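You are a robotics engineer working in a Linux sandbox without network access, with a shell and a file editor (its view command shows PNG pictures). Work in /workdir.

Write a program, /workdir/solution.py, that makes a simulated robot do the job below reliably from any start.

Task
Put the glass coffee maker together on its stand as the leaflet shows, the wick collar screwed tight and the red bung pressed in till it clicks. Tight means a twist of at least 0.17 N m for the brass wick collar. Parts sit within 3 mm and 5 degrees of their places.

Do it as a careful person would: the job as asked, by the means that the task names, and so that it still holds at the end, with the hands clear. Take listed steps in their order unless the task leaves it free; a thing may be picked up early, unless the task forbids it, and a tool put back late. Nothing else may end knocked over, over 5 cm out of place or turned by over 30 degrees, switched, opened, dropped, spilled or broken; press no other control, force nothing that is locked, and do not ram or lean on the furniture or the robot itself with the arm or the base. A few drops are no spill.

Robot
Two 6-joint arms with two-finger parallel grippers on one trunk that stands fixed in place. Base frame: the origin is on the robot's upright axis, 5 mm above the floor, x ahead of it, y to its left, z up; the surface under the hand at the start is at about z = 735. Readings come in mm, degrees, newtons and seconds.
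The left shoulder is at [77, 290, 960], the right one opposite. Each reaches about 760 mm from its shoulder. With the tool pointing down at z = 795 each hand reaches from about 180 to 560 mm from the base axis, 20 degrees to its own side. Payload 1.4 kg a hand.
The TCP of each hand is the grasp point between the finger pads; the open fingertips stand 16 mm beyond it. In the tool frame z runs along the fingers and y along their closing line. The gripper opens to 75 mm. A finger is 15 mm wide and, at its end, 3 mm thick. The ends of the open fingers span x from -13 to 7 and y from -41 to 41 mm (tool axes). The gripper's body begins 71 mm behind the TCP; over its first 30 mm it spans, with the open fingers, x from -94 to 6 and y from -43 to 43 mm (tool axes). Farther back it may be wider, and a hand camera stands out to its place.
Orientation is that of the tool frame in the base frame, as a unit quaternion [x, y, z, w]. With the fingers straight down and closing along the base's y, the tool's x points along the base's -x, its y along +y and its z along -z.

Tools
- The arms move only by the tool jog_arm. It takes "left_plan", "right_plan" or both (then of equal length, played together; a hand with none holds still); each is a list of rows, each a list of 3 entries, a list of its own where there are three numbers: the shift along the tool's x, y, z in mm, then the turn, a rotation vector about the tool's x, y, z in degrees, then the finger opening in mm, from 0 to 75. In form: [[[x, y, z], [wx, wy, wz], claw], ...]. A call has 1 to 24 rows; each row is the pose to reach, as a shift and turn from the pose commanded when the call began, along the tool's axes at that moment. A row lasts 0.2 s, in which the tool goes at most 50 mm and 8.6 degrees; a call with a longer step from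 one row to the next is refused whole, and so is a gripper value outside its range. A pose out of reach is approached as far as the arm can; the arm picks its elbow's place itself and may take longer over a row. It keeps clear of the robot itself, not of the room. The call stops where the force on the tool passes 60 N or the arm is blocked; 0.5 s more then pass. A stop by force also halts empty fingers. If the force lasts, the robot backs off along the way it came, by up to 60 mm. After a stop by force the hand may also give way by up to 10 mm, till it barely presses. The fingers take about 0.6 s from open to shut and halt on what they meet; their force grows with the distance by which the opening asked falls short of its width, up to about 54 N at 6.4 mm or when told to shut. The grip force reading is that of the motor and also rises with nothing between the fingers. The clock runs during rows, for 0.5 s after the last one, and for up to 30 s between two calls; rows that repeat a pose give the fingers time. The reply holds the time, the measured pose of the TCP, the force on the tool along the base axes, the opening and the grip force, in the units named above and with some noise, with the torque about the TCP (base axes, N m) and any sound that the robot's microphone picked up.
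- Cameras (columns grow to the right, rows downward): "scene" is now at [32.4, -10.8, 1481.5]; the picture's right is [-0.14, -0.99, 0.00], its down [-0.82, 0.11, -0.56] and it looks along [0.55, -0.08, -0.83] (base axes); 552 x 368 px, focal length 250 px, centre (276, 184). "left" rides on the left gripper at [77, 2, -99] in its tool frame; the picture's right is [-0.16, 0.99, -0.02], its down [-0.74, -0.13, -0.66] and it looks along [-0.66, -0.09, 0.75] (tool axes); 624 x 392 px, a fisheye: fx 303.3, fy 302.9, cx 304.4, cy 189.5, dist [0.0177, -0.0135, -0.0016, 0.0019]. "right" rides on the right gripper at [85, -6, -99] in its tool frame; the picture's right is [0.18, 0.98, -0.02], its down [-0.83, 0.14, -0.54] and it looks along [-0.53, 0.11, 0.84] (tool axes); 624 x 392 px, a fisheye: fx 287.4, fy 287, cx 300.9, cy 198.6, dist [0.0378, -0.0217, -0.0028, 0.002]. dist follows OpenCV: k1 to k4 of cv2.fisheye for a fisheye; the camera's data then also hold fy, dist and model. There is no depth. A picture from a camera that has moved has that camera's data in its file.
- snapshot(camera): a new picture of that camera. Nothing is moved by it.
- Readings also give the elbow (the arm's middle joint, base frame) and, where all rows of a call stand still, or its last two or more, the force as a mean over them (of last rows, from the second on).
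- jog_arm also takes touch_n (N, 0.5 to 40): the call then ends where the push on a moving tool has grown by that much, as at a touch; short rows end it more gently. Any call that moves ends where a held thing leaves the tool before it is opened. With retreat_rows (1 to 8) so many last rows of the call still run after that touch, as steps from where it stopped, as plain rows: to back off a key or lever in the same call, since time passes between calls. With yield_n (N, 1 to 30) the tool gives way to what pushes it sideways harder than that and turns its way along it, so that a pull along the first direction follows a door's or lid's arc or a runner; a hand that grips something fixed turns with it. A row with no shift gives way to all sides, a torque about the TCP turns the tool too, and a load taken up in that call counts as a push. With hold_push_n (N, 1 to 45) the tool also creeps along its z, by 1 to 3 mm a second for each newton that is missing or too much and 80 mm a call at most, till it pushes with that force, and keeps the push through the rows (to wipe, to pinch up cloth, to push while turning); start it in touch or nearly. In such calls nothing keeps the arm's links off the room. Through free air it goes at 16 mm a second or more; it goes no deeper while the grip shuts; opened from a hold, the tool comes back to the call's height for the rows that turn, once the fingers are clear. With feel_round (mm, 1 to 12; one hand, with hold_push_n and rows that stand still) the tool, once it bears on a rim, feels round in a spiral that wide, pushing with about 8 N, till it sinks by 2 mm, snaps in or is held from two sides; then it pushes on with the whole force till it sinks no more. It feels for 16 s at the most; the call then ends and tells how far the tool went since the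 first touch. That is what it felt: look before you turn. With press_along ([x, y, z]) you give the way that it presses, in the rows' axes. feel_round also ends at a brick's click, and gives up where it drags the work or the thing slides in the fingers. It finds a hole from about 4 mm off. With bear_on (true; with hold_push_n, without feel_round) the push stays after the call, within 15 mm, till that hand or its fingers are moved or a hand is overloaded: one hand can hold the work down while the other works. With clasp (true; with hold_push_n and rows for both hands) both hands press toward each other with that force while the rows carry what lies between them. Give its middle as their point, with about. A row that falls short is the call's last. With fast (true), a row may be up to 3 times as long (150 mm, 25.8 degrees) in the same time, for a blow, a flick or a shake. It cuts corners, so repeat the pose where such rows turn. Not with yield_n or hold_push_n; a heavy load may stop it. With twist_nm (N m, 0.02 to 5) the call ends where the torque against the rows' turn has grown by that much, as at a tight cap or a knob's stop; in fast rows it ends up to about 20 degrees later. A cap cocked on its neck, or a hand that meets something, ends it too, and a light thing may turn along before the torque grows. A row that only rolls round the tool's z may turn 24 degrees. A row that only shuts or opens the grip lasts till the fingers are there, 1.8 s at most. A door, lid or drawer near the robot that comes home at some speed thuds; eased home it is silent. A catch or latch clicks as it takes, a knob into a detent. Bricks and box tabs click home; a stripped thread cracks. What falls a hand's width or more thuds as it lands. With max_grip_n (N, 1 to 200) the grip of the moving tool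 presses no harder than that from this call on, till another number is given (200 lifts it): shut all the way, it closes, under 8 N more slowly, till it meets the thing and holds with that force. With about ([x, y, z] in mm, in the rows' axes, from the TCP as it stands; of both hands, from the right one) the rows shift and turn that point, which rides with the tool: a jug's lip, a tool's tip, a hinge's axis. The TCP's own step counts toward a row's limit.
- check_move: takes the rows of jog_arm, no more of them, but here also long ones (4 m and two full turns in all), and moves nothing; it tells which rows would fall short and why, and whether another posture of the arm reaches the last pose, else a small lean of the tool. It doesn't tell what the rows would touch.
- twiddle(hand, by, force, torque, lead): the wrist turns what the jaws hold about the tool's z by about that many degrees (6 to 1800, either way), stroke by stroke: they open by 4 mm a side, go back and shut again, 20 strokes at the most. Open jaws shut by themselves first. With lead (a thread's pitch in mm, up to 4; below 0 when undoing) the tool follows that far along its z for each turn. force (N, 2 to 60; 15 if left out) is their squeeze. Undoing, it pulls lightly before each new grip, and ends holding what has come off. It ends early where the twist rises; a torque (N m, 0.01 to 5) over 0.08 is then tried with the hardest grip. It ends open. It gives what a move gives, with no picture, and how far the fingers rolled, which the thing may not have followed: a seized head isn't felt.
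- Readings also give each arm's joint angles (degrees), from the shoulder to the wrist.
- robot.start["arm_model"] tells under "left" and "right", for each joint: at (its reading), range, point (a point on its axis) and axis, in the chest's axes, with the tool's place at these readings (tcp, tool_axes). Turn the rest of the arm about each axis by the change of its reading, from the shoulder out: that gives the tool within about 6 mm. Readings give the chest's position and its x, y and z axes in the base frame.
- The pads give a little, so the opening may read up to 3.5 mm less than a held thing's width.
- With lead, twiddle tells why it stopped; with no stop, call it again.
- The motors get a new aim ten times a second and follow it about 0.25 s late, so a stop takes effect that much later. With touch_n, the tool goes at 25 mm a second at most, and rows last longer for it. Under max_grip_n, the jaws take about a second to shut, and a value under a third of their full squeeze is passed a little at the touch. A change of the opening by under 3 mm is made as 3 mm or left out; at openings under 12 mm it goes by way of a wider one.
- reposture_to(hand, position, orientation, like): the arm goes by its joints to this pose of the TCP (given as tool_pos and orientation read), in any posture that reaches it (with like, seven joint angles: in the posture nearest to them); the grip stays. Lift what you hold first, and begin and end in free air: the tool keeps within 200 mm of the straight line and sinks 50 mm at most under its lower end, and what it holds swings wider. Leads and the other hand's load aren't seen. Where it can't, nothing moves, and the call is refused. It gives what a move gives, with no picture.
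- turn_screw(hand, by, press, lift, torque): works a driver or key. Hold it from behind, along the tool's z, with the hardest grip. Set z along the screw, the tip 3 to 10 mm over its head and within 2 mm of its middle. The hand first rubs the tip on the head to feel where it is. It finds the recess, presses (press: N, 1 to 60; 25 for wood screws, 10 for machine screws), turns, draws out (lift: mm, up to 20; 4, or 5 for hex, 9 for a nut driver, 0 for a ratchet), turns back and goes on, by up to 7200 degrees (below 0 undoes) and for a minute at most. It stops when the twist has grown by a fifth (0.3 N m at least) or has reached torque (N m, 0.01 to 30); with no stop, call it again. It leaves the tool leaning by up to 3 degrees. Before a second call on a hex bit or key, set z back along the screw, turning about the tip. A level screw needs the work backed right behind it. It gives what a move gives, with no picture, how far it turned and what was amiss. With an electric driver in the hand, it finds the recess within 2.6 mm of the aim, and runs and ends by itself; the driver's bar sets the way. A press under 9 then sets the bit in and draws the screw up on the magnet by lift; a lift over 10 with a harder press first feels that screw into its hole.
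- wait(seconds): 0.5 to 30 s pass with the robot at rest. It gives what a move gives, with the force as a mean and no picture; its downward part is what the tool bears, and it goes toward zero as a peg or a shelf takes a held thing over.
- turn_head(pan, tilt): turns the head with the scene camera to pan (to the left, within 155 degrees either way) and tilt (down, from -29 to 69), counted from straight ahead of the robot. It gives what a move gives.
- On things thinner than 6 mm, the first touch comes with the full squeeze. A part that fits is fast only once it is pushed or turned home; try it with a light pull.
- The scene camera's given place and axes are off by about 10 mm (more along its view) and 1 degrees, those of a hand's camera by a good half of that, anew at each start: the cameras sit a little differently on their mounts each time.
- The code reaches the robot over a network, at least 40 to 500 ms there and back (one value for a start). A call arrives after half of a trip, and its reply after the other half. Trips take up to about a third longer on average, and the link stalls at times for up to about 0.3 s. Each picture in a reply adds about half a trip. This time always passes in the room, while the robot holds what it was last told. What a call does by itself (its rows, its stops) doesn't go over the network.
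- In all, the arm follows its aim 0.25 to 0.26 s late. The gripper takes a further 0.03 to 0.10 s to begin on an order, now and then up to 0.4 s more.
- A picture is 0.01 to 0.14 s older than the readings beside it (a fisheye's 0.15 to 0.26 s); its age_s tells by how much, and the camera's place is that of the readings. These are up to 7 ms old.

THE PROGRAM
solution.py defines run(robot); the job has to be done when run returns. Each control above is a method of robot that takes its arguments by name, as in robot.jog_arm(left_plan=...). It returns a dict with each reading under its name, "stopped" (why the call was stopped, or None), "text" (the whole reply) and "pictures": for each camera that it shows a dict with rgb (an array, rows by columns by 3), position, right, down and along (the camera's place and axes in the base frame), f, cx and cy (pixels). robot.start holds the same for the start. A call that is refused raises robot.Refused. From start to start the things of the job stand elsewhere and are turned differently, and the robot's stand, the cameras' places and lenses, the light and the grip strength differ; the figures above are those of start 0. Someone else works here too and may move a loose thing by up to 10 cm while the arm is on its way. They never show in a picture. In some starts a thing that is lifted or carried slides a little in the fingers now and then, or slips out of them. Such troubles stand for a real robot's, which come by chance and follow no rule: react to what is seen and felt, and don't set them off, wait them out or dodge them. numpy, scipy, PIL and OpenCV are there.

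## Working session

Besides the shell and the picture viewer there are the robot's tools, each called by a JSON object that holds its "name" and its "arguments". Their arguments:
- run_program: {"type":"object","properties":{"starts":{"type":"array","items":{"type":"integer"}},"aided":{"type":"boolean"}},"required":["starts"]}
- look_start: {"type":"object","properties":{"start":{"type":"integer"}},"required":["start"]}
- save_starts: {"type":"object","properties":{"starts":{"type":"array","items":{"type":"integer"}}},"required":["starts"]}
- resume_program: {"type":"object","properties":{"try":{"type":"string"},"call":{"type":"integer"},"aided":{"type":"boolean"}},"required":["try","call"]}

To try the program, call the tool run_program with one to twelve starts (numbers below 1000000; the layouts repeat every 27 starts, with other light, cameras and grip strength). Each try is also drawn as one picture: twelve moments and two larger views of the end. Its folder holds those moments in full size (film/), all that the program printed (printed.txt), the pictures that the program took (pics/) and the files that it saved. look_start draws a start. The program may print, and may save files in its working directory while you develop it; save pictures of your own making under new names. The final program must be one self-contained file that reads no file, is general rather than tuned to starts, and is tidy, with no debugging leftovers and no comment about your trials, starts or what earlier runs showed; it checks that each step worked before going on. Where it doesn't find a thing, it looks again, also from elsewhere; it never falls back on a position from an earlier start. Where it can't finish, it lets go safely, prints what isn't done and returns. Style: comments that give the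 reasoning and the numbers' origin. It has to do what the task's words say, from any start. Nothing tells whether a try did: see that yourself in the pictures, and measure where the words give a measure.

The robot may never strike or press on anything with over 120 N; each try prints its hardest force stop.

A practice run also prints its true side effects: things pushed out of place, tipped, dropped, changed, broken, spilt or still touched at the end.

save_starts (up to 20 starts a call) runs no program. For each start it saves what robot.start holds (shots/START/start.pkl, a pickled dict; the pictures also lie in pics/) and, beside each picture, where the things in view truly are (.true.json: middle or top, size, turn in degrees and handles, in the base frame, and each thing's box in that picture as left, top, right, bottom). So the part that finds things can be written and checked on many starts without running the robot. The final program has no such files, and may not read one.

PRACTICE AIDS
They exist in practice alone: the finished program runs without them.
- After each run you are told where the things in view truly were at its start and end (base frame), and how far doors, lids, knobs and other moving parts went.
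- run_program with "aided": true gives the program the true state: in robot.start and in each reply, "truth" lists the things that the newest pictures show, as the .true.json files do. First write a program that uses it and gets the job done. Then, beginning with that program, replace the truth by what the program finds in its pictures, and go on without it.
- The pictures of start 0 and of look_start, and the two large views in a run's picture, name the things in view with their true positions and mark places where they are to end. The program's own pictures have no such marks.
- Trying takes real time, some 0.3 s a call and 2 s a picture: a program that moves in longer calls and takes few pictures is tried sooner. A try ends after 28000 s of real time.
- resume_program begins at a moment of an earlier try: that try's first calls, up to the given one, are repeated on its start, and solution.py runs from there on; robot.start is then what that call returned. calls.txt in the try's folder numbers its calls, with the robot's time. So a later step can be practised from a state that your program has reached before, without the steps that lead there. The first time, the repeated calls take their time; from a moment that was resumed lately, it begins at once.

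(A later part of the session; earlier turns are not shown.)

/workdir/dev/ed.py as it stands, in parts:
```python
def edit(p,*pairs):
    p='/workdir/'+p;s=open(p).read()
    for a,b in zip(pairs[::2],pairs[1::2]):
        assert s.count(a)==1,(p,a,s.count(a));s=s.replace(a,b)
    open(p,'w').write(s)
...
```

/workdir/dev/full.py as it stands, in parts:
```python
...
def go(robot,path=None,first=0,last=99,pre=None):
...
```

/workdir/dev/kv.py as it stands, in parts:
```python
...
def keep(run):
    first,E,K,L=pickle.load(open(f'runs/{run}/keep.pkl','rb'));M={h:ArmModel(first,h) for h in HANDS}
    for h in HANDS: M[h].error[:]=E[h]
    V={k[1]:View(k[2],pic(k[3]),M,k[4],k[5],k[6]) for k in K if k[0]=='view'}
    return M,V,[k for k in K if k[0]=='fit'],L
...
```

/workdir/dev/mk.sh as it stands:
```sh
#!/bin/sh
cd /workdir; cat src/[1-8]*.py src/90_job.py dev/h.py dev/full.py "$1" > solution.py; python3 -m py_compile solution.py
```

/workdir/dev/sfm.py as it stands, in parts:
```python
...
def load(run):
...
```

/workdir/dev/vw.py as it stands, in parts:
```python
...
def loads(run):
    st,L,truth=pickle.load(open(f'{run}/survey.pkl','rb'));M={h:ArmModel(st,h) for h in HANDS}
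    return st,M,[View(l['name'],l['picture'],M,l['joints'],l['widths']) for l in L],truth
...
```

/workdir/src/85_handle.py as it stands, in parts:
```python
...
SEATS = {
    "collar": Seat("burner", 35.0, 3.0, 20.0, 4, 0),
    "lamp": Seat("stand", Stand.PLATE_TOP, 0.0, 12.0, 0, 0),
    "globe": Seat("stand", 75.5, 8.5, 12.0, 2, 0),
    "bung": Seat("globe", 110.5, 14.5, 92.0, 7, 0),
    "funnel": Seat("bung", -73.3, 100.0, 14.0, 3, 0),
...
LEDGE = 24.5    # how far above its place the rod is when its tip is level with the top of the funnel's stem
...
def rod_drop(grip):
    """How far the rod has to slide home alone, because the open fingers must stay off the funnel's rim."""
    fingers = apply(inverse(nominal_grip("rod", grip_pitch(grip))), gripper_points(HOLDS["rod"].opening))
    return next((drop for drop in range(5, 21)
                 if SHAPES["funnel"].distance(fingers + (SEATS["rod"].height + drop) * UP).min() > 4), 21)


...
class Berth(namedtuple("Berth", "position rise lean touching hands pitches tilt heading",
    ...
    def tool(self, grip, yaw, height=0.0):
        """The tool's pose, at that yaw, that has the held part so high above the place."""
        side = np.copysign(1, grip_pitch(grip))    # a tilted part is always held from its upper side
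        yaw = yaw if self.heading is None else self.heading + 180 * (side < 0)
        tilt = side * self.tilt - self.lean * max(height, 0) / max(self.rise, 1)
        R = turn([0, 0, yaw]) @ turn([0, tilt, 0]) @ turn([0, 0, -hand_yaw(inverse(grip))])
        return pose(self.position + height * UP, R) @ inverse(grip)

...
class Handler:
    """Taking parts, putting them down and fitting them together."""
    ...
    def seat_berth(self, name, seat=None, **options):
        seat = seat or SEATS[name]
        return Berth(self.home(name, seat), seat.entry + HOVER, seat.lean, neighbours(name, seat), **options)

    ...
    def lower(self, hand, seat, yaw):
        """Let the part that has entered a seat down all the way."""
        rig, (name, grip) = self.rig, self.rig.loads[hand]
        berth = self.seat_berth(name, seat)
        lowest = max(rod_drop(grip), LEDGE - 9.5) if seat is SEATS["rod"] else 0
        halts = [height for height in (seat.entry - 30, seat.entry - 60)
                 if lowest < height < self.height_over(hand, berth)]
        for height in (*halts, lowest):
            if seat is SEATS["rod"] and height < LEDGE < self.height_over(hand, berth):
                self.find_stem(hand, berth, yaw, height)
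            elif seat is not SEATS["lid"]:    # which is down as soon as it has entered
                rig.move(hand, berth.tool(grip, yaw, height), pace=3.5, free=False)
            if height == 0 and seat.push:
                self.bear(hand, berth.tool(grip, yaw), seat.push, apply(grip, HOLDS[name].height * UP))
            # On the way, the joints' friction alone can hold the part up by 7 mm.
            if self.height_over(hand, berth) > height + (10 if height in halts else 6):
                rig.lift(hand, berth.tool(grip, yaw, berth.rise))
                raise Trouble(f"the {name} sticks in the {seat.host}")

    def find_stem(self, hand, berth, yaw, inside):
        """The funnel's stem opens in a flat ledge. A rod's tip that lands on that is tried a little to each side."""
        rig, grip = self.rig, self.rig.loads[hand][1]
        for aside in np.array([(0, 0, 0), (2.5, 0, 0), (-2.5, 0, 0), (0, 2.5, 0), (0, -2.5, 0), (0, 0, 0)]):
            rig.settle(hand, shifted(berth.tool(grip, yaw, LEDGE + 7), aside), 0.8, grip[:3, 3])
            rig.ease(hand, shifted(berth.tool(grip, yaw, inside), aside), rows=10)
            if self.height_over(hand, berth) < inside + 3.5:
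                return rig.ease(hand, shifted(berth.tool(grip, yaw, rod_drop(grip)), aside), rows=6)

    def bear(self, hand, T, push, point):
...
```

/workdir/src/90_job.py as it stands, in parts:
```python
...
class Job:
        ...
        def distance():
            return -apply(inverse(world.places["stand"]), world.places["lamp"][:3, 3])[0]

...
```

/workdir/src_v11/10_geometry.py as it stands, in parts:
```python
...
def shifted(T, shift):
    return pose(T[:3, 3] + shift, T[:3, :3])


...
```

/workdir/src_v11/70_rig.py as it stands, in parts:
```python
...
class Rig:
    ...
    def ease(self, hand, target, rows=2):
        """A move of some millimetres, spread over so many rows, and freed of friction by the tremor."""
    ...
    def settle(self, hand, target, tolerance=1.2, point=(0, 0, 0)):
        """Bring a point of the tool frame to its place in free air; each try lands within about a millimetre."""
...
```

```bash
cd /workdir; cat dev/h.py | head -70; sed -n '/mark step6/,/mark step7/p' runs/051_start102/dbg.txt | grep -v "fit \|lift F" | cut -c1-150
```

```text
# dev harness appended after src: recording
import pickle,time
np.set_printoptions(precision=2,suppress=True,linewidth=200)
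def tpose(t): return pose(t['centre'][:2]+[t['foot_top_z'][0]],turn([0,0,t['yaw']+90]))@pose([12.1,0,0]) if 'stand' in t['name'] else pose(t['centre'][:2]+[t['foot_top_z'][0]])
class Spy:
    def __init__(s,robot): s.robot=robot;s.start=robot.start;s.Refused=robot.Refused;s.n=0;s.truth={};s.log=[];s.fresh=[];s.note(robot.start)
    def note(s,r):
        for t in r.get('truth') or []: s.truth[t['name'].split()[-1]]=t
    def __getattr__(s,name):
        def f(**k):
            r=getattr(s.robot,name)(**k);s.n+=1;s.note(r)
            if name=='snapshot': s.last=r['pictures'][k['camera']];s.fresh=[t['name'].split()[-1] for t in r.get('truth') or []]
            s.log.append((name,k,{a:b for a,b in r.items() if a not in('pictures','text')}))
            extra={a:b for a,b in r.items() if not a.startswith(('left_','right_','chest','head','text','truth','pictures','time_s','stopped in','stops so far','taken')) and 'joints allow' not in a and b is not None}
            if extra: log('   !',s.n,extra)
            return r
        return f
LOG=open('dbg.txt','w');KEEP=[]
def log(*a): print(*a,file=LOG,flush=True)
def nameof(sh): return next((n for n,s in SHAPES.items() if s is sh),None) or '^'+nameof(sh.shape)
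_fit=fit_shape;QUIET=[False]
def fit_shape(shape,start,spread,sightings,pivot=(0,0,0)):
    f=_fit(shape,start,spread,sightings,pivot)
    if not QUIET[0]:
        log('     fit %-8s'%nameof(shape),[getattr(s[0],'no',-1) for s in sightings],'d',(apply(f.T,pivot)-apply(start,pivot)).round(1),'rot',turn_of(f.T[:3,:3]@start[:3,:3].T).round(1),'share %.2f n %d'%(f.share,f.count))
        KEEP.append(('fit',nameof(shape),getattr(shape,'level',None),start,spread,pivot,f.T,[(getattr(v,'no',-1),fr,[(n,T) for s,T in o for n in SHAPES if SHAPES[n] is s]) for v,fr,o in sightings]))
    return f
_look=Rig.look
def look(s,h):
    v=_look(s,h);v.no=s.robot.n
    KEEP.append(('view',v.no,h,dict(s.robot.last,rgb=cv2.imencode('.jpg',s.robot.last['rgb'][...,::-1],[cv2.IMWRITE_JPEG_QUALITY,98,cv2.IMWRITE_JPEG_SAMPLING_FACTOR,cv2.IMWRITE_JPEG_SAMPLING_FACTOR_444])[1]),v.joints,v.widths,v.loads));return v
Rig.look=look
def trace(cls,*names):
    for n in names:
        def mk(f,n):
            def g(s,*a,**k):
                r=getattr(s,'rig',s);log(f'{r.robot.n} {r.reply["time_s"]:.0f}s >{n}',*[x.round(1) if isinstance(x,np.ndarray) and x.ndim==1 else x for x in a if not(isinstance(x,(list,np.ndarray)) and np.ndim(x)!=1) and not (isinstance(x,list) and x and isinstance(x[0],View))])
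                return f(s,*a,**k)
            return g
        if hasattr(cls,n): setattr(cls,n,mk(getattr(cls,n),n))
trace(Handler,'pick','put','release','bring','fetch','line_up','lower');trace(Sight,'search','watch')
def say(r,h,tag=''):
    T=r.tool(h);p=r.reply
    log(f"{r.robot.n} {p['time_s']:6.1f} {tag:10s} p",T[:3,3].round(1),'z',(T[:3,2]*57.3).round(1),'yaw %.1f'%hand_yaw(T),'F',p[h+'_force'],'M',p[h+'_wrist_torque'],'w',p[h+'_width'],p[h+'_grasp_force'],*(('held',r.held(h)[:3,3].round(1)) if h in r.loads else ()))
def tell(r,*names):
    for n in names:
        t=r.robot.truth.get(n)
        if t: log('      truth',n,'' if n in r.robot.fresh else '(old)',t['centre'],'yaw',t['yaw'],'tilt',t['tilt'],t['foot_top_z'])
def state(r):
    w=r.world
    return dict(start=r.first,err={h:r.models[h].error for h in HANDS},rig={k:getattr(r,k) for k in 'motors aim aim_unsure play drag bias opening loads span heard barred'.split()},reply={k:v for k,v in r.reply.items() if k!='pictures'},
      top=w.top,table=w.table,places=w.places,loose=w.loose,fixtures=[(s.radius,s.height,T) for s,T in w.fixtures],clutter=None if w.clutter is None else np.array(w.clutter.data),truth=r.robot.truth,n=r.robot.n)
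def mark(r,tag): pickle.dump(state(r),open(f'state_{tag}.pkl','wb'));log('== mark',tag,'call',r.robot.n);log('   time',r.reply['time_s'])
def restore(robot,path):
    d=pickle.load(open(path,'rb'));w=World();r=Rig(type('R0',(),dict(start=d['start'])),w);r.robot=robot;r.first=d['start'];r.reply=d['reply']
    for h in HANDS: r.models[h].error[:]=d['err'][h]
    for k,v in d['rig'].items(): setattr(r,k,v)
    w.table,w.places,w.loose=d['table'],d['places'],d['loose'];w.fixtures=[(cylinder(a,b),T) for a,b,T in d['fixtures']];w.clutter=None if d['clutter'] is None else cKDTree(d['clutter'])
    w.top=d['top'] if 'top' in d else pickle.load(open('/workdir/dev/top11.pkl','rb'))
    if 'tube' not in w.places: w.places['tube'],w.places['socket']=w.fixtures[0][1],w.fixtures[1][1];w.fixtures=[(RACK_BOARD,w.fixtures[3][1])]
    robot.truth=d['truth'];robot.n=d['n'];return r
def begin(robot,path=None):
    spy=Spy(robot)
    if path: r=restore(spy,path)
    else: r=Rig(spy,World());r.first=robot.start
    return r
def finish(r): pickle.dump((r.first,{h:r.models[h].error for h in HANDS},KEEP,r.robot.log),open('keep.pkl','wb'))
== mark step6 call 576
   time 965.8
576 966s >assemble funnel
576 966s >fetch funnel [495.5 -73.5 852.4]
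577 970s >pick funnel Plan(score=34.0, hand='right', pitch=70)
579 977s >review right [ 469.9 -299.   900.3]
579 977s >close_on right funnel 0.16890663957263538
   closed True 73.1 | true [468.0, -300.0] foot 759.0 tilt 0
596 1000s >measure_grip right
   grip None [ 463.2 -298.8  868.9] lean 2.8 | true [468.0, -301.0] foot 875.0 tilt 0
598 1001s >insert right Seat(host='bung', height=-73.3, entry=100.0, mouth=14.0, push=3, lean=0)
598 1001s >bring right [495.5 -73.5 852.4]
599 1004s >measure_grip right
   grip None [ 441.  -101.8  988.5] lean 0.6 | true [440.0, -101.0] foot 993.0 tilt 2
602 1012s >measure_grip right
   grip None [496.2 -74.5 972.8] lean 0.2 | true [493.0, -72.0] foot 977.0 tilt 3
604 1013s >review right [495.5 -73.5 852.4]
604 1013s >enter right Seat(host='bung', height=-73.3, entry=100.0, mouth=14.0, push=3, lean=0) 27.492488993157036
605 1015s >line_up right Seat(host='bung', height=-73.3, entry=100.0, mouth=14.0, push=3, lean=0) 27.492488993157036
605 1015s >watch left
   ease in funnel [ 1.   0.5 -0.1] | true [494.0, -76.0] foot 942.0 tilt 0
620 1044s >lower right Seat(host='bung', height=-73.3, entry=100.0, mouth=14.0, push=3, lean=0) 27.492488993157036
625 1055s >release right
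628 1059s >is_home funnel right
   home True | true [494.0, -77.0] foot 857.0 tilt 0
== mark step7 call 630
```

```bash
cd /workdir; cat > dev/x23.py <<'E'
def run(robot):
    todo=open('/workdir/dev/todo.txt').read().split('\n');open('/workdir/dev/todo.txt','w').write('\n'.join(todo[1:]))
    src,DYAW,N=todo[0].split();DYAW=float(DYAW);print('case',todo[0]);rnd=np.random.default_rng()
    _b=Handler.bring
    Handler.bring=lambda s,h,b:_b(s,h,b)+DYAW*(s.rig.loads[h][0]=='funnel')
    def passes(s,hand,berth,yaw,lowest):
        rig,grip=s.rig,s.rig.loads[hand][1];T=rig.robot.truth
        def fs(): return np.r_[T['funnel']['centre'],T['funnel']['yaw'],T['funnel']['tilt'],T['bung']['yaw']]
        def hh(): return T['rod']['foot_top_z'][0]-z0-86
        z0=T['funnel']['foot_top_z'][0];print('yaws',[T[n]['yaw'] for n in ('stand','globe','bung','funnel','rod')]);lows=[]
        for i in range(int(N)):
            off=np.r_[rnd.normal(size=2)*0.4,0];low=99
            for h in (31,20,14,6,20):
                a,h0=fs(),hh()
                if h==31: rig.settle(hand,shifted(berth.tool(grip,yaw,h),off),0.8,grip[:3,3])
                else: rig.ease(hand,shifted(berth.tool(grip,yaw,h),off),rows=5)
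                d=fs()-a;low=min(low,hh())
                if abs(d[3])>=3 or abs(d[2])>=4: print('KICK',i,h0,hh(),d,lows);raise SystemExit
                if hh()>h+5: break
            lows.append(low)
        print('no kick',lows,fs());raise SystemExit
    Handler.find_stem=passes
    try: go(robot,f'/workdir/runs/{src}/state_step6.pkl',7,8)
    except SystemExit: pass
E
sh dev/mk.sh dev/x23.py; printf "051_start102 8 8\n051_start102 0 8\n051_start102 -8 8\n" > dev/todo.txt
```

```text
(no output)
```

{"name": "resume_program", "arguments": {"try": "051_start102", "call": 576, "aided": true}}

```text
start 102: the program ran to its end; ended at 1186 s after 124 calls; force stops 0; side effects: balloon filter is still touched; picture: runs/066_start102/film.png
truly, at the start (base frame, mm): coffee maker stand middle [481.0, -75.0, 789.0], turned -100.0 degrees; copper spirit burner middle [358.0, 67.0, 763.0], turned -77.0 degrees; glass globe middle [537.0, 182.0, 806.0], turned -104.0 degrees; glass funnel middle [468.0, -300.0, 855.0], turned -94.0 degrees; blue filter rod middle [475.0, -211.0, 810.0], turned -94.0 degrees; black funnel lid middle [281.0, -61.0, 761.0], turned -95.0 degrees; brass wick collar middle [468.0, 94.0, 755.0], turned -78.0 degrees; red rubber bung middle [302.0, 285.0, 757.0], turned -57.0 degrees
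truly, at the end (base frame, mm): coffee maker stand middle [481.0, -75.0, 789.0], turned -100.0 degrees; copper spirit burner middle [493.0, -77.0, 777.0], turned -158.0 degrees; glass globe middle [493.0, -76.0, 882.0], turned -141.0 degrees; glass funnel middle [493.0, -76.0, 953.0], turned -77.0 degrees; blue filter rod middle [490.0, -78.0, 1012.0], turned -79.0 degrees; black funnel lid middle [281.0, -61.0, 761.0], turned -95.0 degrees; brass wick collar middle [493.0, -77.0, 799.0], turned -122.0 degrees; red rubber bung middle [493.0, -76.0, 943.0], turned -107.0 degrees; leaflet middle [779.0, 159.0, 876.0], turned -97.0 degrees
case 051_start102 8 8
yaws [-100.0, -132.0, -98.0, -70.0, -79.0]
KICK 0 8.0 19.0 [ 1.  1.  0. -7.  0. -9.] []
```

{"name": "resume_program", "arguments": {"try": "051_start102", "call": 576, "aided": true}}

```text
start 102: the program ran to its end; ended at 1257 s after 149 calls; force stops 0; side effects: balloon filter is still touched; picture: runs/067_start102/film.png
truly, at the start (base frame, mm): coffee maker stand middle [481.0, -75.0, 789.0], turned -100.0 degrees; copper spirit burner middle [358.0, 67.0, 763.0], turned -77.0 degrees; glass globe middle [537.0, 182.0, 806.0], turned -104.0 degrees; glass funnel middle [468.0, -300.0, 855.0], turned -94.0 degrees; blue filter rod middle [475.0, -211.0, 810.0], turned -94.0 degrees; black funnel lid middle [281.0, -61.0, 761.0], turned -95.0 degrees; brass wick collar middle [468.0, 94.0, 755.0], turned -78.0 degrees; red rubber bung middle [302.0, 285.0, 757.0], turned -57.0 degrees
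truly, at the end (base frame, mm): coffee maker stand middle [481.0, -74.0, 789.0], turned -100.0 degrees; copper spirit burner middle [493.0, -77.0, 777.0], turned -158.0 degrees; glass globe middle [492.0, -77.0, 882.0], turned -131.0 degrees; glass funnel middle [492.0, -76.0, 953.0], turned -68.0 degrees; blue filter rod middle [489.0, -77.0, 1011.0], turned -79.0 degrees; black funnel lid middle [281.0, -61.0, 761.0], turned -95.0 degrees; brass wick collar middle [493.0, -77.0, 799.0], turned -122.0 degrees; red rubber bung middle [492.0, -77.0, 943.0], turned -97.0 degrees; leaflet middle [779.0, 159.0, 876.0], turned -97.0 degrees
case 051_start102 0 8
yaws [-100.0, -131.0, -97.0, -68.0, -79.0]
no kick [7.0, 10.0, 7.0, 8.0, 5.0, 7.0, 8.0, 6.0] [492. -76. 953. -68.   0. -97.]
```

{"name": "resume_program", "arguments": {"try": "051_start102", "call": 576, "aided": true}}

```text
start 102: the program ran to its end; ended at 1252 s after 150 calls; force stops 0; side effects: balloon filter is still touched; picture: runs/068_start102/film.png
truly, at the start (base frame, mm): coffee maker stand middle [481.0, -75.0, 789.0], turned -100.0 degrees; copper spirit burner middle [358.0, 67.0, 763.0], turned -77.0 degrees; glass globe middle [537.0, 182.0, 806.0], turned -104.0 degrees; glass funnel middle [468.0, -300.0, 855.0], turned -94.0 degrees; blue filter rod middle [475.0, -211.0, 810.0], turned -94.0 degrees; black funnel lid middle [281.0, -61.0, 761.0], turned -95.0 degrees; brass wick collar middle [468.0, 94.0, 755.0], turned -78.0 degrees; red rubber bung middle [302.0, 285.0, 757.0], turned -57.0 degrees
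truly, at the end (base frame, mm): coffee maker stand middle [481.0, -74.0, 789.0], turned -100.0 degrees; copper spirit burner middle [493.0, -77.0, 777.0], turned -158.0 degrees; glass globe middle [492.0, -76.0, 882.0], turned -131.0 degrees; glass funnel middle [492.0, -76.0, 953.0], turned -74.0 degrees; blue filter rod middle [489.0, -77.0, 1010.0], turned -79.0 degrees; black funnel lid middle [281.0, -61.0, 761.0], turned -95.0 degrees; brass wick collar middle [493.0, -77.0, 799.0], turned -122.0 degrees; red rubber bung middle [492.0, -76.0, 943.0], turned -97.0 degrees; leaflet middle [779.0, 159.0, 876.0], turned -97.0 degrees
case 051_start102 -8 8
yaws [-100.0, -131.0, -97.0, -74.0, -79.0]
no kick [7.0, 8.0, 8.0, 7.0, 8.0, 7.0, 8.0, 8.0] [492. -76. 953. -74.   0. -97.]
```

```bash
cd /workdir; cat > dev/t59.py <<'E'
import pickle,sys
run,a,b=sys.argv[1],int(sys.argv[2]),int(sys.argv[3]);L=pickle.load(open(f'runs/{run}/keep.pkl','rb'))[3];last=None
for n in range(a,min(b,len(L)+1)):
    nm,k,r=L[n-1];t={t['name'].split()[-1]:t for t in r.get('truth') or []}
    if 'funnel' not in t: continue
    s=[(x[:3],t[x]['centre'],t[x]['yaw'],t[x]['tilt']) for x in ('funnel','bung') if x in t]
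    if s[0]!=last: print(n,nm,len(k.get('right_plan',k.get('left_plan',[]))),r.get('time_s'),r.get('right_width'),*s,t.get('rod',{}).get('foot_top_z'))
    last=s[0]
E
python3 dev/t59.py 066_start102 25 130; grep -v "fit \|lift F" runs/066_start102/dbg.txt | sed -n 8,34p | cut -c1-150; python3 -c "
import pickle;d=pickle.load(open('runs/051_start102/state_step7.pkl','rb'));print(d['truth']['funnel'],d['truth']['bung'])"
```

```text
25 wait 0 1006.8 73.1 ('fun', [442.0, -100.0, 1090.0], -67.0, 2) ('bun', [494.0, -77.0, 943.0], -97.0, 0) [761.0, 859.0]
27 jog_arm 5 1008.9 73.1 ('fun', [493.0, -72.0, 1073.0], -67.0, 3) ('bun', [494.0, -77.0, 943.0], -97.0, 0) [761.0, 859.0]
28 wait 0 1010.0 73.1 ('fun', [493.0, -72.0, 1074.0], -67.0, 3) ('bun', [494.0, -77.0, 943.0], -97.0, 0) [761.0, 859.0]
30 jog_arm 7 1012.5 73.1 ('fun', [493.0, -71.0, 1066.0], -59.0, 3) ('bun', [494.0, -77.0, 943.0], -97.0, 0) [761.0, 859.0]
39 jog_arm 3 1028.1 73.1 ('fun', [492.0, -77.0, 1060.0], -59.0, 1) ('bun', [494.0, -77.0, 943.0], -97.0, 0) [761.0, 859.0]
40 jog_arm 7 1030.1 73.1 ('fun', [492.0, -78.0, 1060.0], -59.0, 1) ('bun', [494.0, -77.0, 943.0], -97.0, 0) [761.0, 859.0]
41 jog_arm 7 1032.3 73.1 ('fun', [493.0, -78.0, 1057.0], -59.0, 0) ('bun', [494.0, -77.0, 943.0], -97.0, 0) [761.0, 859.0]
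46 jog_arm 7 1036.9 73.1 ('fun', [493.0, -75.0, 1055.0], -59.0, 1) ('bun', [494.0, -77.0, 943.0], -97.0, 0) [761.0, 859.0]
47 jog_arm 7 1038.9 73.1 ('fun', [492.0, -75.0, 1056.0], -59.0, 1) ('bun', [494.0, -77.0, 943.0], -97.0, 0) [761.0, 859.0]
52 jog_arm 20 1046.2 73.1 ('fun', [492.0, -76.0, 1040.0], -59.0, 0) ('bun', [493.0, -76.0, 943.0], -97.0, 0) [761.0, 859.0]
54 jog_arm 6 1053.4 73.1 ('fun', [493.0, -76.0, 1025.0], -59.0, 0) ('bun', [493.0, -76.0, 943.0], -97.0, 0) [761.0, 859.0]
55 jog_arm 9 1055.8 73.1 ('fun', [493.0, -78.0, 994.0], -59.0, 1) ('bun', [494.0, -77.0, 943.0], -97.0, 0) [761.0, 859.0]
56 jog_arm 12 1058.8 73.1 ('fun', [494.0, -77.0, 955.0], -59.0, 1) ('bun', [494.0, -77.0, 943.0], -97.0, 0) [761.0, 859.0]
57 jog_arm 4 1060.2 73.1 ('fun', [493.0, -77.0, 953.0], -59.0, 0) ('bun', [493.0, -77.0, 943.0], -97.0, 0) [761.0, 859.0]
58 jog_arm 4 1061.5 73.1 ('fun', [493.0, -76.0, 953.0], -59.0, 0) ('bun', [493.0, -77.0, 943.0], -97.0, 0) [761.0, 859.0]
61 jog_arm 8 1066.3 75.0 ('fun', [491.0, -77.0, 953.0], -70.0, 0) ('bun', [492.0, -77.0, 943.0], -98.0, 0) [761.0, 859.0]
122 jog_arm 10 1180.5 12.8 ('fun', [492.0, -77.0, 953.0], -70.0, 0) ('bun', [492.0, -77.0, 943.0], -98.0, 0) [960.0, 1059.0]
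124 jog_arm 10 1185.7 12.8 ('fun', [493.0, -76.0, 953.0], -77.0, 0) ('bun', [493.0, -76.0, 943.0], -107.0, 0) [962.0, 1062.0]
   grip None [ 464.8 -299.   868.3] lean 2.5 | true [469.0, -300.0] foot 874.0 tilt 0
599 1002s >insert right Seat(host='bung', height=-73.3, entry=100.0, mouth=14.0, push=3, lean=0)
599 1002s >bring right [495.5 -73.5 852.4]
600 1006s >measure_grip right
   grip None [ 442.7 -101.3  987.8] lean 0.8 | true [442.0, -100.0] foot 993.0 tilt 2
603 1009s >measure_grip right
   grip None [494.9 -72.9 971.6] lean 0.0 | true [493.0, -72.0] foot 976.0 tilt 3
605 1010s >review right [495.5 -73.5 852.4]
605 1010s >enter right Seat(host='bung', height=-73.3, entry=100.0, mouth=14.0, push=3, lean=0) 35.49248899315704
606 1012s >line_up right Seat(host='bung', height=-73.3, entry=100.0, mouth=14.0, push=3, lean=0) 35.49248899315704
606 1012s >watch left
   ease in funnel [ 0.6 -0.   2.4] | true [492.0, -76.0] foot 944.0 tilt 0
629 1052s >lower right Seat(host='bung', height=-73.3, entry=100.0, mouth=14.0, push=3, lean=0) 35.49248899315704
634 1062s >release right
637 1066s >is_home funnel right
639 1067s >watch left
645 1080s >watch right
   home True | true [491.0, -77.0] foot 857.0 tilt 0
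== mark step7 call 652
   time 1095.2
652 1095s >assemble rod
652 1095s >fetch rod [495.5 -73.5 938.9]
654 1105s >pick rod Plan(score=34.0, hand='right', pitch=44)
656 1111s >review right [ 474.4 -211.2  851.5]
656 1111s >close_on right rod 12.108994861366103
   closed True 13.0 | true [475.0, -210.0] foot 761.0 tilt 1
667 1125s >measure_grip right
{'name': 'glass funnel', 'centre': [494.0, -77.0, 953.0], 'size': [74.0, 74.0, 192.0], 'yaw': -67.0, 'tilt': 0, 'foot_top_z': [857.0, 1049.0]} {'name': 'red rubber bung', 'centre': [494.0, -77.0, 943.0], 'size': [44.0, 44.0, 27.0], 'yaw': -97.0, 'tilt': 0, 'foot_top_z': [930.0, 957.0]}
```

```bash
cd /workdir; python3 - <<'E'
exec(open('dev/ed.py').read())
edit('src/85_handle.py','''        berth = self.seat_berth(name, seat)
        lowest = max(rod_drop(grip), LEDGE - 9.5) if seat is SEATS["rod"] else 0
''','''        berth, lowest = self.seat_berth(name, seat), rod_drop(grip) if seat is SEATS["rod"] else 0
''','''                return rig.ease(hand, shifted(berth.tool(grip, yaw, rod_drop(grip)), aside), rows=6)
''','''                return
''','''    """How far the rod has to slide home alone, because the open fingers must stay off the funnel's rim."""
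''','''    """How far the rod slides home alone: its tip is well in the stem, but the open fingers must stay off the rim."""
''','''range(5, 21)
                 if SHAPES["funnel"].distance(fingers + (SEATS["rod"].height + drop) * UP).min() > 4), 21)''','''range(15, 21)
                 if SHAPES["funnel"].distance(fingers + (SEATS["rod"].height + drop) * UP).min() > 4), 21)''')
E
diff -r src_v11 src; cat src/*.py > solution.py; awk 'length>120' src/*.py; python3 dev/lint.py solution.py; cat src/05_head.py; cp solution.py dev/final_069.py
```

```text
diff -r src_v11/80_sight.py src/80_sight.py
411c411,413
<         sightings = [sighting for _, sighting in sorted(anchored, key=lambda entry: entry[0])]
---
>         anchored.sort(key=lambda entry: entry[0])
>         # A mere sliver of the mouth would line up anywhere along itself.
>         sightings = [sighting for edges, sighting in anchored if edges > anchored[-1][0] / 6]
diff -r src_v11/85_handle.py src/85_handle.py
69a70,76
> def rod_drop(grip):
>     """How far the rod slides home alone: its tip is well in the stem, but the open fingers must stay off the rim."""
>     fingers = apply(inverse(nominal_grip("rod", grip_pitch(grip))), gripper_points(HOLDS["rod"].opening))
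>     return next((drop for drop in range(15, 21)
>                  if SHAPES["funnel"].distance(fingers + (SEATS["rod"].height + drop) * UP).min() > 4), 21)
> 
> 
426,430c433
<         berth, fingers = self.seat_berth(name, seat), gripper_points(round(HOLDS[name].opening))
<         lowest = 0
<         if seat is SEATS["rod"]:    # the fingers must stay off the funnel's rim, so the rod slides the last bit alone
<             lowest = next((height for height in range(15, 30)
<                            if self.world.clearance(apply(berth.tool(grip, yaw, height), fingers)) > 2.5), 30)
---
>         berth, lowest = self.seat_berth(name, seat), rod_drop(grip) if seat is SEATS["rod"] else 0
diff -r src_v11/90_job.py src/90_job.py
274,275c274
<         first = self.pusher(R, distance() + 8)
<         rig.settle(hand, first)
---
>         rig.settle(hand, self.pusher(R, distance() + 8))
277,278c276,282
<         # The burner slides with about half a newton; three times that is still too little to move the stand.
<         rig.follow(hand, [self.pusher(R, 0)], 2.5, 1.5 * world.places["stand"][:3, 0], FINGERTIP)
---
>         # The burner weighs 3 N, so it slides with 2 at most. Till it meets the guide's end,
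>         # each newton more takes the soft arm some 3 mm on.
>         for force in (1.5, 2.5, 3.5):
>             ahead, before = world.places["stand"][:3, 0], apply(rig.tool(hand), FINGERTIP)
>             rig.follow(hand, [self.pusher(R, 0)], 2.5, force * ahead, FINGERTIP)
>             if force > 2 and (apply(rig.tool(hand), FINGERTIP) - before) @ ahead < 1:
>                 break
unused run
unused global run
unused attrs set()
"""Puts the glass coffee maker together on its stand, in the leaflet's order.

The wick collar is screwed onto the burner, the burner is slid under the stand's ring and the globe
set into that ring; the bung is pressed into the globe till it clicks; then come the funnel, the
filter rod and the lid.

The arms' readings are off by far more than the 3 mm that the job allows, so the program first
calibrates both arms on what their cameras see from many postures. It finds each part by fitting
its shape to the edges in the pictures, measures it again in the fingers and over its seat, and
checks it once it has let go. A step that goes wrong is tried again after a new look at the table.
"""
```

```bash
cd /workdir && cmp solution.py dev/final_069.py && cat src/*.py | cmp - solution.py && wc -l solution.py && python -c "import ast;ast.parse(open('solution.py').read())" && ls
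```

```text
2676 solution.py
__pycache__
dev
pics
runs
shots
solution.py
src
src_old
src_v1
src_v10
src_v11
src_v2
src_v3
src_v4
src_v5
src_v6
src_v7
src_v8
src_v9
start0
v
```

{"name": "run_program", "arguments": {"starts": [56,57,60,64,67,69,70,71,72,73]}}

```text
start 56: the program ran to its end; ended at 1227 s after 636 calls; force stops 0; side effects: none; picture: runs/069_start56/film.png
truly, at the start (base frame, mm): coffee maker stand middle [530.0, -102.0, 778.0], turned -57.0 degrees; copper spirit burner middle [343.0, 43.0, 752.0], turned -69.0 degrees; glass globe middle [620.0, 128.0, 795.0], turned -130.0 degrees; glass funnel middle [497.0, -387.0, 844.0], turned -97.0 degrees; blue filter rod middle [508.0, -298.0, 799.0], turned -97.0 degrees; black funnel lid middle [401.0, -305.0, 750.0], turned -112.0 degrees; brass wick collar middle [402.0, 63.0, 744.0], turned -136.0 degrees; red rubber bung middle [438.0, 100.0, 746.0], turned -95.0 degrees
truly, at the end (base frame, mm): coffee maker stand middle [530.0, -102.0, 778.0], turned -57.0 degrees; copper spirit burner middle [539.0, -94.0, 766.0], turned 136.0 degrees; glass globe middle [540.0, -95.0, 871.0], turned -152.0 degrees; glass funnel middle [540.0, -95.0, 942.0], turned -62.0 degrees; blue filter rod middle [540.0, -95.0, 982.0], turned -81.0 degrees; black funnel lid middle [541.0, -95.0, 1048.0], turned -73.0 degrees; brass wick collar middle [539.0, -94.0, 788.0], turned -14.0 degrees; red rubber bung middle [540.0, -95.0, 932.0], turned -119.0 degrees
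The wick collar holds a twist of 0.42 N m.
The bung has clicked.
The coffee maker is put together.

start 57: the program ran to its end; ended at 1051 s after 607 calls; force stops 0; side effects: none; picture: runs/069_start57/film.png
truly, at the start (base frame, mm): coffee maker stand middle [489.0, 18.0, 785.0], turned -107.0 degrees; copper spirit burner middle [321.0, 94.0, 759.0], turned -100.0 degrees; glass globe middle [563.0, 266.0, 802.0], turned -130.0 degrees; glass funnel middle [552.0, -293.0, 851.0], turned -85.0 degrees; blue filter rod middle [545.0, -203.0, 806.0], turned -85.0 degrees; black funnel lid middle [328.0, -240.0, 757.0], turned -125.0 degrees; brass wick collar middle [506.0, 160.0, 751.0], turned -77.0 degrees; red rubber bung middle [426.0, 219.0, 753.0], turned -104.0 degrees
truly, at the end (base frame, mm): coffee maker stand middle [489.0, 18.0, 785.0], turned -107.0 degrees; copper spirit burner middle [501.0, 13.0, 773.0], turned 105.0 degrees; glass globe middle [502.0, 14.0, 878.0], turned -161.0 degrees; glass funnel middle [502.0, 13.0, 949.0], turned -51.0 degrees; blue filter rod middle [502.0, 13.0, 989.0], turned -64.0 degrees; black funnel lid middle [502.0, 13.0, 1055.0], turned -94.0 degrees; brass wick collar middle [501.0, 13.0, 795.0], turned -178.0 degrees; red rubber bung middle [502.0, 14.0, 939.0], turned -127.0 degrees
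The wick collar holds a twist of 0.48 N m.
The bung has clicked.
The coffee maker is put together.

start 60: the program ran to its end; ended at 1080 s after 616 calls; force stops 0; side effects: none; picture: runs/069_start60/film.png
truly, at the start (base frame, mm): coffee maker stand middle [513.0, 2.0, 782.0], turned -93.0 degrees; copper spirit burner middle [404.0, 106.0, 756.0], turned -99.0 degrees; glass globe middle [461.0, 268.0, 799.0], turned -86.0 degrees; glass funnel middle [565.0, -293.0, 848.0], turned -88.0 degrees; blue filter rod middle [561.0, -203.0, 803.0], turned -88.0 degrees; black funnel lid middle [381.0, -173.0, 754.0], turned -54.0 degrees; brass wick collar middle [311.0, 214.0, 748.0], turned -80.0 degrees; red rubber bung middle [502.0, 153.0, 750.0], turned -93.0 degrees; leaflet middle [728.0, 216.0, 870.0], turned -83.0 degrees
truly, at the end (base frame, mm): coffee maker stand middle [514.0, 2.0, 782.0], turned -93.0 degrees; copper spirit burner middle [526.0, 2.0, 770.0], turned 175.0 degrees; glass globe middle [526.0, 1.0, 875.0], turned -115.0 degrees; glass funnel middle [526.0, 1.0, 946.0], turned -55.0 degrees; blue filter rod middle [526.0, 1.0, 986.0], turned -69.0 degrees; black funnel lid middle [525.0, 0.0, 1052.0], turned -30.0 degrees; brass wick collar middle [526.0, 2.0, 792.0], turned -176.0 degrees; red rubber bung middle [526.0, 1.0, 936.0], turned -108.0 degrees
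The wick collar holds a twist of 0.35 N m.
The bung has clicked.
The coffee maker is put together.

start 64: the program ran to its end; ended at 1197 s after 646 calls; force stops 0; side effects: none; picture: runs/069_start64/film.png
truly, at the start (base frame, mm): coffee maker stand middle [485.0, -12.0, 775.0], turned -109.0 degrees; copper spirit burner middle [380.0, 303.0, 749.0], turned -62.0 degrees; glass globe middle [514.0, 297.0, 793.0], turned -120.0 degrees; glass funnel middle [575.0, -279.0, 841.0], turned -87.0 degrees; blue filter rod middle [570.0, -189.0, 796.0], turned -87.0 degrees; black funnel lid middle [375.0, 183.0, 748.0], turned -62.0 degrees; brass wick collar middle [553.0, 224.0, 741.0], turned -57.0 degrees; red rubber bung middle [439.0, -236.0, 744.0], turned -59.0 degrees
truly, at the end (base frame, mm): coffee maker stand middle [485.0, -12.0, 775.0], turned -109.0 degrees; copper spirit burner middle [496.0, -17.0, 763.0], turned -168.0 degrees; glass globe middle [496.0, -16.0, 869.0], turned -131.0 degrees; glass funnel middle [496.0, -16.0, 939.0], turned -18.0 degrees; blue filter rod middle [496.0, -16.0, 979.0], turned 12.0 degrees; black funnel lid middle [496.0, -16.0, 1046.0], turned -84.0 degrees; brass wick collar middle [496.0, -17.0, 785.0], turned -60.0 degrees; red rubber bung middle [496.0, -16.0, 930.0], turned -11.0 degrees
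The wick collar holds a twist of 0.48 N m.
The bung has clicked.
The coffee maker is put together.

start 67: the program ran to its end; ended at 694 s after 348 calls; force stops 0; side effects: none; picture: runs/069_start67/film.png
truly, at the start (base frame, mm): coffee maker stand middle [466.0, 102.0, 783.0], turned -97.0 degrees; copper spirit burner middle [316.0, 161.0, 757.0], turned -72.0 degrees; glass globe middle [488.0, 371.0, 800.0], turned -108.0 degrees; glass funnel middle [558.0, -239.0, 849.0], turned -83.0 degrees; blue filter rod middle [547.0, -150.0, 804.0], turned -83.0 degrees; black funnel lid middle [449.0, -227.0, 755.0], turned -101.0 degrees; brass wick collar middle [359.0, 314.0, 749.0], turned -41.0 degrees; red rubber bung middle [501.0, 243.0, 751.0], turned -55.0 degrees
truly, at the end (base frame, mm): coffee maker stand middle [392.0, 128.0, 783.0], turned -97.0 degrees; copper spirit burner middle [359.0, -17.0, 757.0], turned -175.0 degrees; glass globe middle [488.0, 371.0, 800.0], turned -108.0 degrees; glass funnel middle [558.0, -239.0, 849.0], turned -83.0 degrees; blue filter rod middle [547.0, -150.0, 804.0], turned -83.0 degrees; black funnel lid middle [449.0, -227.0, 755.0], turned -101.0 degrees; brass wick collar middle [359.0, -17.0, 779.0], turned -145.0 degrees; red rubber bung middle [501.0, 243.0, 751.0], turned -55.0 degrees
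The wick collar holds a twist of 0.37 N m.
Sliding the burner under the ring: no hand can bring the lamp to its place
Sliding the burner under the ring: no hand can bring the lamp to its place
Sliding the burner under the ring: no hand can bring the lamp to its place
Sliding the burner under the ring: no hand can bring the lamp to its place
Sliding the burner under the ring: no hand can bring the lamp to its place
Not done: Sliding the burner under the ring; Making way for the glassware; Setting the globe into the ring; Setting the bung into the globe; Pressing the bung in; Putting the funnel through the bung; Putting the filter rod into the funnel; Putting the lid on.

start 69: the program ran to its end; ended at 1088 s after 593 calls; force stops 0; side effects: none; picture: runs/069_start69/film.png
truly, at the start (base frame, mm): coffee maker stand middle [487.0, -69.0, 788.0], turned -84.0 degrees; copper spirit burner middle [340.0, 78.0, 762.0], turned -86.0 degrees; glass globe middle [564.0, 266.0, 805.0], turned -110.0 degrees; glass funnel middle [554.0, -337.0, 854.0], turned -90.0 degrees; blue filter rod middle [554.0, -247.0, 809.0], turned -90.0 degrees; black funnel lid middle [389.0, -276.0, 760.0], turned -88.0 degrees; brass wick collar middle [491.0, 77.0, 754.0], turned -110.0 degrees; red rubber bung middle [440.0, 165.0, 756.0], turned -121.0 degrees
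truly, at the end (base frame, mm): coffee maker stand middle [487.0, -69.0, 788.0], turned -84.0 degrees; copper spirit burner middle [499.0, -67.0, 776.0], turned -176.0 degrees; glass globe middle [499.0, -68.0, 881.0], turned -147.0 degrees; glass funnel middle [500.0, -67.0, 952.0], turned -50.0 degrees; blue filter rod middle [500.0, -68.0, 991.0], turned -80.0 degrees; black funnel lid middle [500.0, -68.0, 1058.0], turned -68.0 degrees; brass wick collar middle [499.0, -67.0, 798.0], turned 73.0 degrees; red rubber bung middle [499.0, -68.0, 942.0], turned -138.0 degrees
The wick collar holds a twist of 0.45 N m.
The bung has clicked.
The coffee maker is put together.

start 70: the program ran to its end; ended at 1059 s after 619 calls; force stops 0; side effects: none; picture: runs/069_start70/film.png
truly, at the start (base frame, mm): coffee maker stand middle [467.0, -76.0, 783.0], turned -66.0 degrees; copper spirit burner middle [415.0, 87.0, 757.0], turned -80.0 degrees; glass globe middle [465.0, 203.0, 800.0], turned -73.0 degrees; glass funnel middle [488.0, -367.0, 849.0], turned -96.0 degrees; blue filter rod middle [497.0, -278.0, 804.0], turned -96.0 degrees; black funnel lid middle [310.0, -253.0, 755.0], turned -114.0 degrees; brass wick collar middle [369.0, 229.0, 749.0], turned -80.0 degrees; red rubber bung middle [580.0, 131.0, 751.0], turned -93.0 degrees
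truly, at the end (base frame, mm): coffee maker stand middle [467.0, -76.0, 783.0], turned -66.0 degrees; copper spirit burner middle [478.0, -71.0, 771.0], turned 176.0 degrees; glass globe middle [478.0, -71.0, 876.0], turned -99.0 degrees; glass funnel middle [478.0, -71.0, 947.0], turned -62.0 degrees; blue filter rod middle [478.0, -71.0, 986.0], turned -66.0 degrees; black funnel lid middle [478.0, -70.0, 1053.0], turned -89.0 degrees; brass wick collar middle [478.0, -71.0, 793.0], turned 66.0 degrees; red rubber bung middle [478.0, -71.0, 937.0], turned -115.0 degrees
The wick collar holds a twist of 0.40 N m.
The bung has clicked.
The coffee maker is put together.

start 71: the program ran to its end; ended at 1066 s after 582 calls; force stops 0; side effects: none; picture: runs/069_start71/film.png
truly, at the start (base frame, mm): coffee maker stand middle [518.0, -71.0, 781.0], turned -67.0 degrees; copper spirit burner middle [306.0, 77.0, 755.0], turned -93.0 degrees; glass globe middle [516.0, 175.0, 798.0], turned -126.0 degrees; glass funnel middle [525.0, -349.0, 847.0], turned -91.0 degrees; blue filter rod middle [526.0, -259.0, 802.0], turned -91.0 degrees; black funnel lid middle [369.0, -265.0, 753.0], turned -88.0 degrees; brass wick collar middle [448.0, 117.0, 747.0], turned -119.0 degrees; red rubber bung middle [362.0, 172.0, 749.0], turned -48.0 degrees
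truly, at the end (base frame, mm): coffee maker stand middle [518.0, -71.0, 781.0], turned -67.0 degrees; copper spirit burner middle [530.0, -66.0, 769.0], turned 158.0 degrees; glass globe middle [529.0, -66.0, 874.0], turned -147.0 degrees; glass funnel middle [528.0, -65.0, 945.0], turned -58.0 degrees; blue filter rod middle [528.0, -65.0, 985.0], turned -57.0 degrees; black funnel lid middle [530.0, -65.0, 1051.0], turned -113.0 degrees; brass wick collar middle [530.0, -66.0, 791.0], turned 175.0 degrees; red rubber bung middle [529.0, -66.0, 935.0], turned -75.0 degrees
The wick collar holds a twist of 0.39 N m.
The bung has clicked.
The coffee maker is put together.

start 72: the program ran to its end; ended at 1139 s after 608 calls; force stops 0; side effects: none; picture: runs/069_start72/film.png
truly, at the start (base frame, mm): coffee maker stand middle [493.0, 23.0, 791.0], turned -56.0 degrees; copper spirit burner middle [344.0, 143.0, 765.0], turned -69.0 degrees; glass globe middle [468.0, 312.0, 808.0], turned -61.0 degrees; glass funnel middle [510.0, -262.0, 857.0], turned -88.0 degrees; blue filter rod middle [506.0, -172.0, 812.0], turned -88.0 degrees; black funnel lid middle [318.0, -183.0, 763.0], turned -86.0 degrees; brass wick collar middle [530.0, 204.0, 757.0], turned -106.0 degrees; red rubber bung middle [277.0, 291.0, 759.0], turned -99.0 degrees; leaflet middle [705.0, 361.0, 879.0], turned -84.0 degrees
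truly, at the end (base frame, mm): coffee maker stand middle [493.0, 23.0, 791.0], turned -56.0 degrees; copper spirit burner middle [503.0, 30.0, 779.0], turned -178.0 degrees; glass globe middle [503.0, 30.0, 884.0], turned -94.0 degrees; glass funnel middle [503.0, 30.0, 955.0], turned -55.0 degrees; blue filter rod middle [503.0, 30.0, 995.0], turned -65.0 degrees; black funnel lid middle [503.0, 31.0, 1061.0], turned -55.0 degrees; brass wick collar middle [503.0, 30.0, 801.0], turned -157.0 degrees; red rubber bung middle [503.0, 30.0, 945.0], turned -130.0 degrees
The wick collar holds a twist of 0.42 N m.
The bung has clicked.
The coffee maker is put together.

start 73: the program ran to its end; ended at 1280 s after 727 calls; force stops 0; side effects: none; picture: runs/069_start73/film.png
truly, at the start (base frame, mm): coffee maker stand middle [526.0, -115.0, 776.0], turned -90.0 degrees; copper spirit burner middle [414.0, 59.0, 750.0], turned -89.0 degrees; glass globe middle [555.0, 271.0, 793.0], turned -107.0 degrees; glass funnel middle [542.0, -330.0, 842.0], turned -92.0 degrees; blue filter rod middle [546.0, -240.0, 797.0], turned -92.0 degrees; black funnel lid middle [352.0, -165.0, 748.0], turned -68.0 degrees; brass wick collar middle [360.0, 200.0, 742.0], turned -69.0 degrees; red rubber bung middle [550.0, 150.0, 744.0], turned -90.0 degrees
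truly, at the end (base frame, mm): coffee maker stand middle [526.0, -115.0, 776.0], turned -90.0 degrees; copper spirit burner middle [539.0, -114.0, 764.0], turned -152.0 degrees; glass globe middle [539.0, -115.0, 869.0], turned -145.0 degrees; glass funnel middle [538.0, -115.0, 940.0], turned -51.0 degrees; blue filter rod middle [538.0, -115.0, 979.0], turned -81.0 degrees; black funnel lid middle [539.0, -114.0, 1046.0], turned -101.0 degrees; brass wick collar middle [539.0, -114.0, 786.0], turned -148.0 degrees; red rubber bung middle [539.0, -115.0, 930.0], turned -117.0 degrees
Screwing the wick collar tight: the lamp slipped out of the left hand
The wick collar holds a twist of 0.46 N m.
The bung has clicked.
The coffee maker is put together.
```

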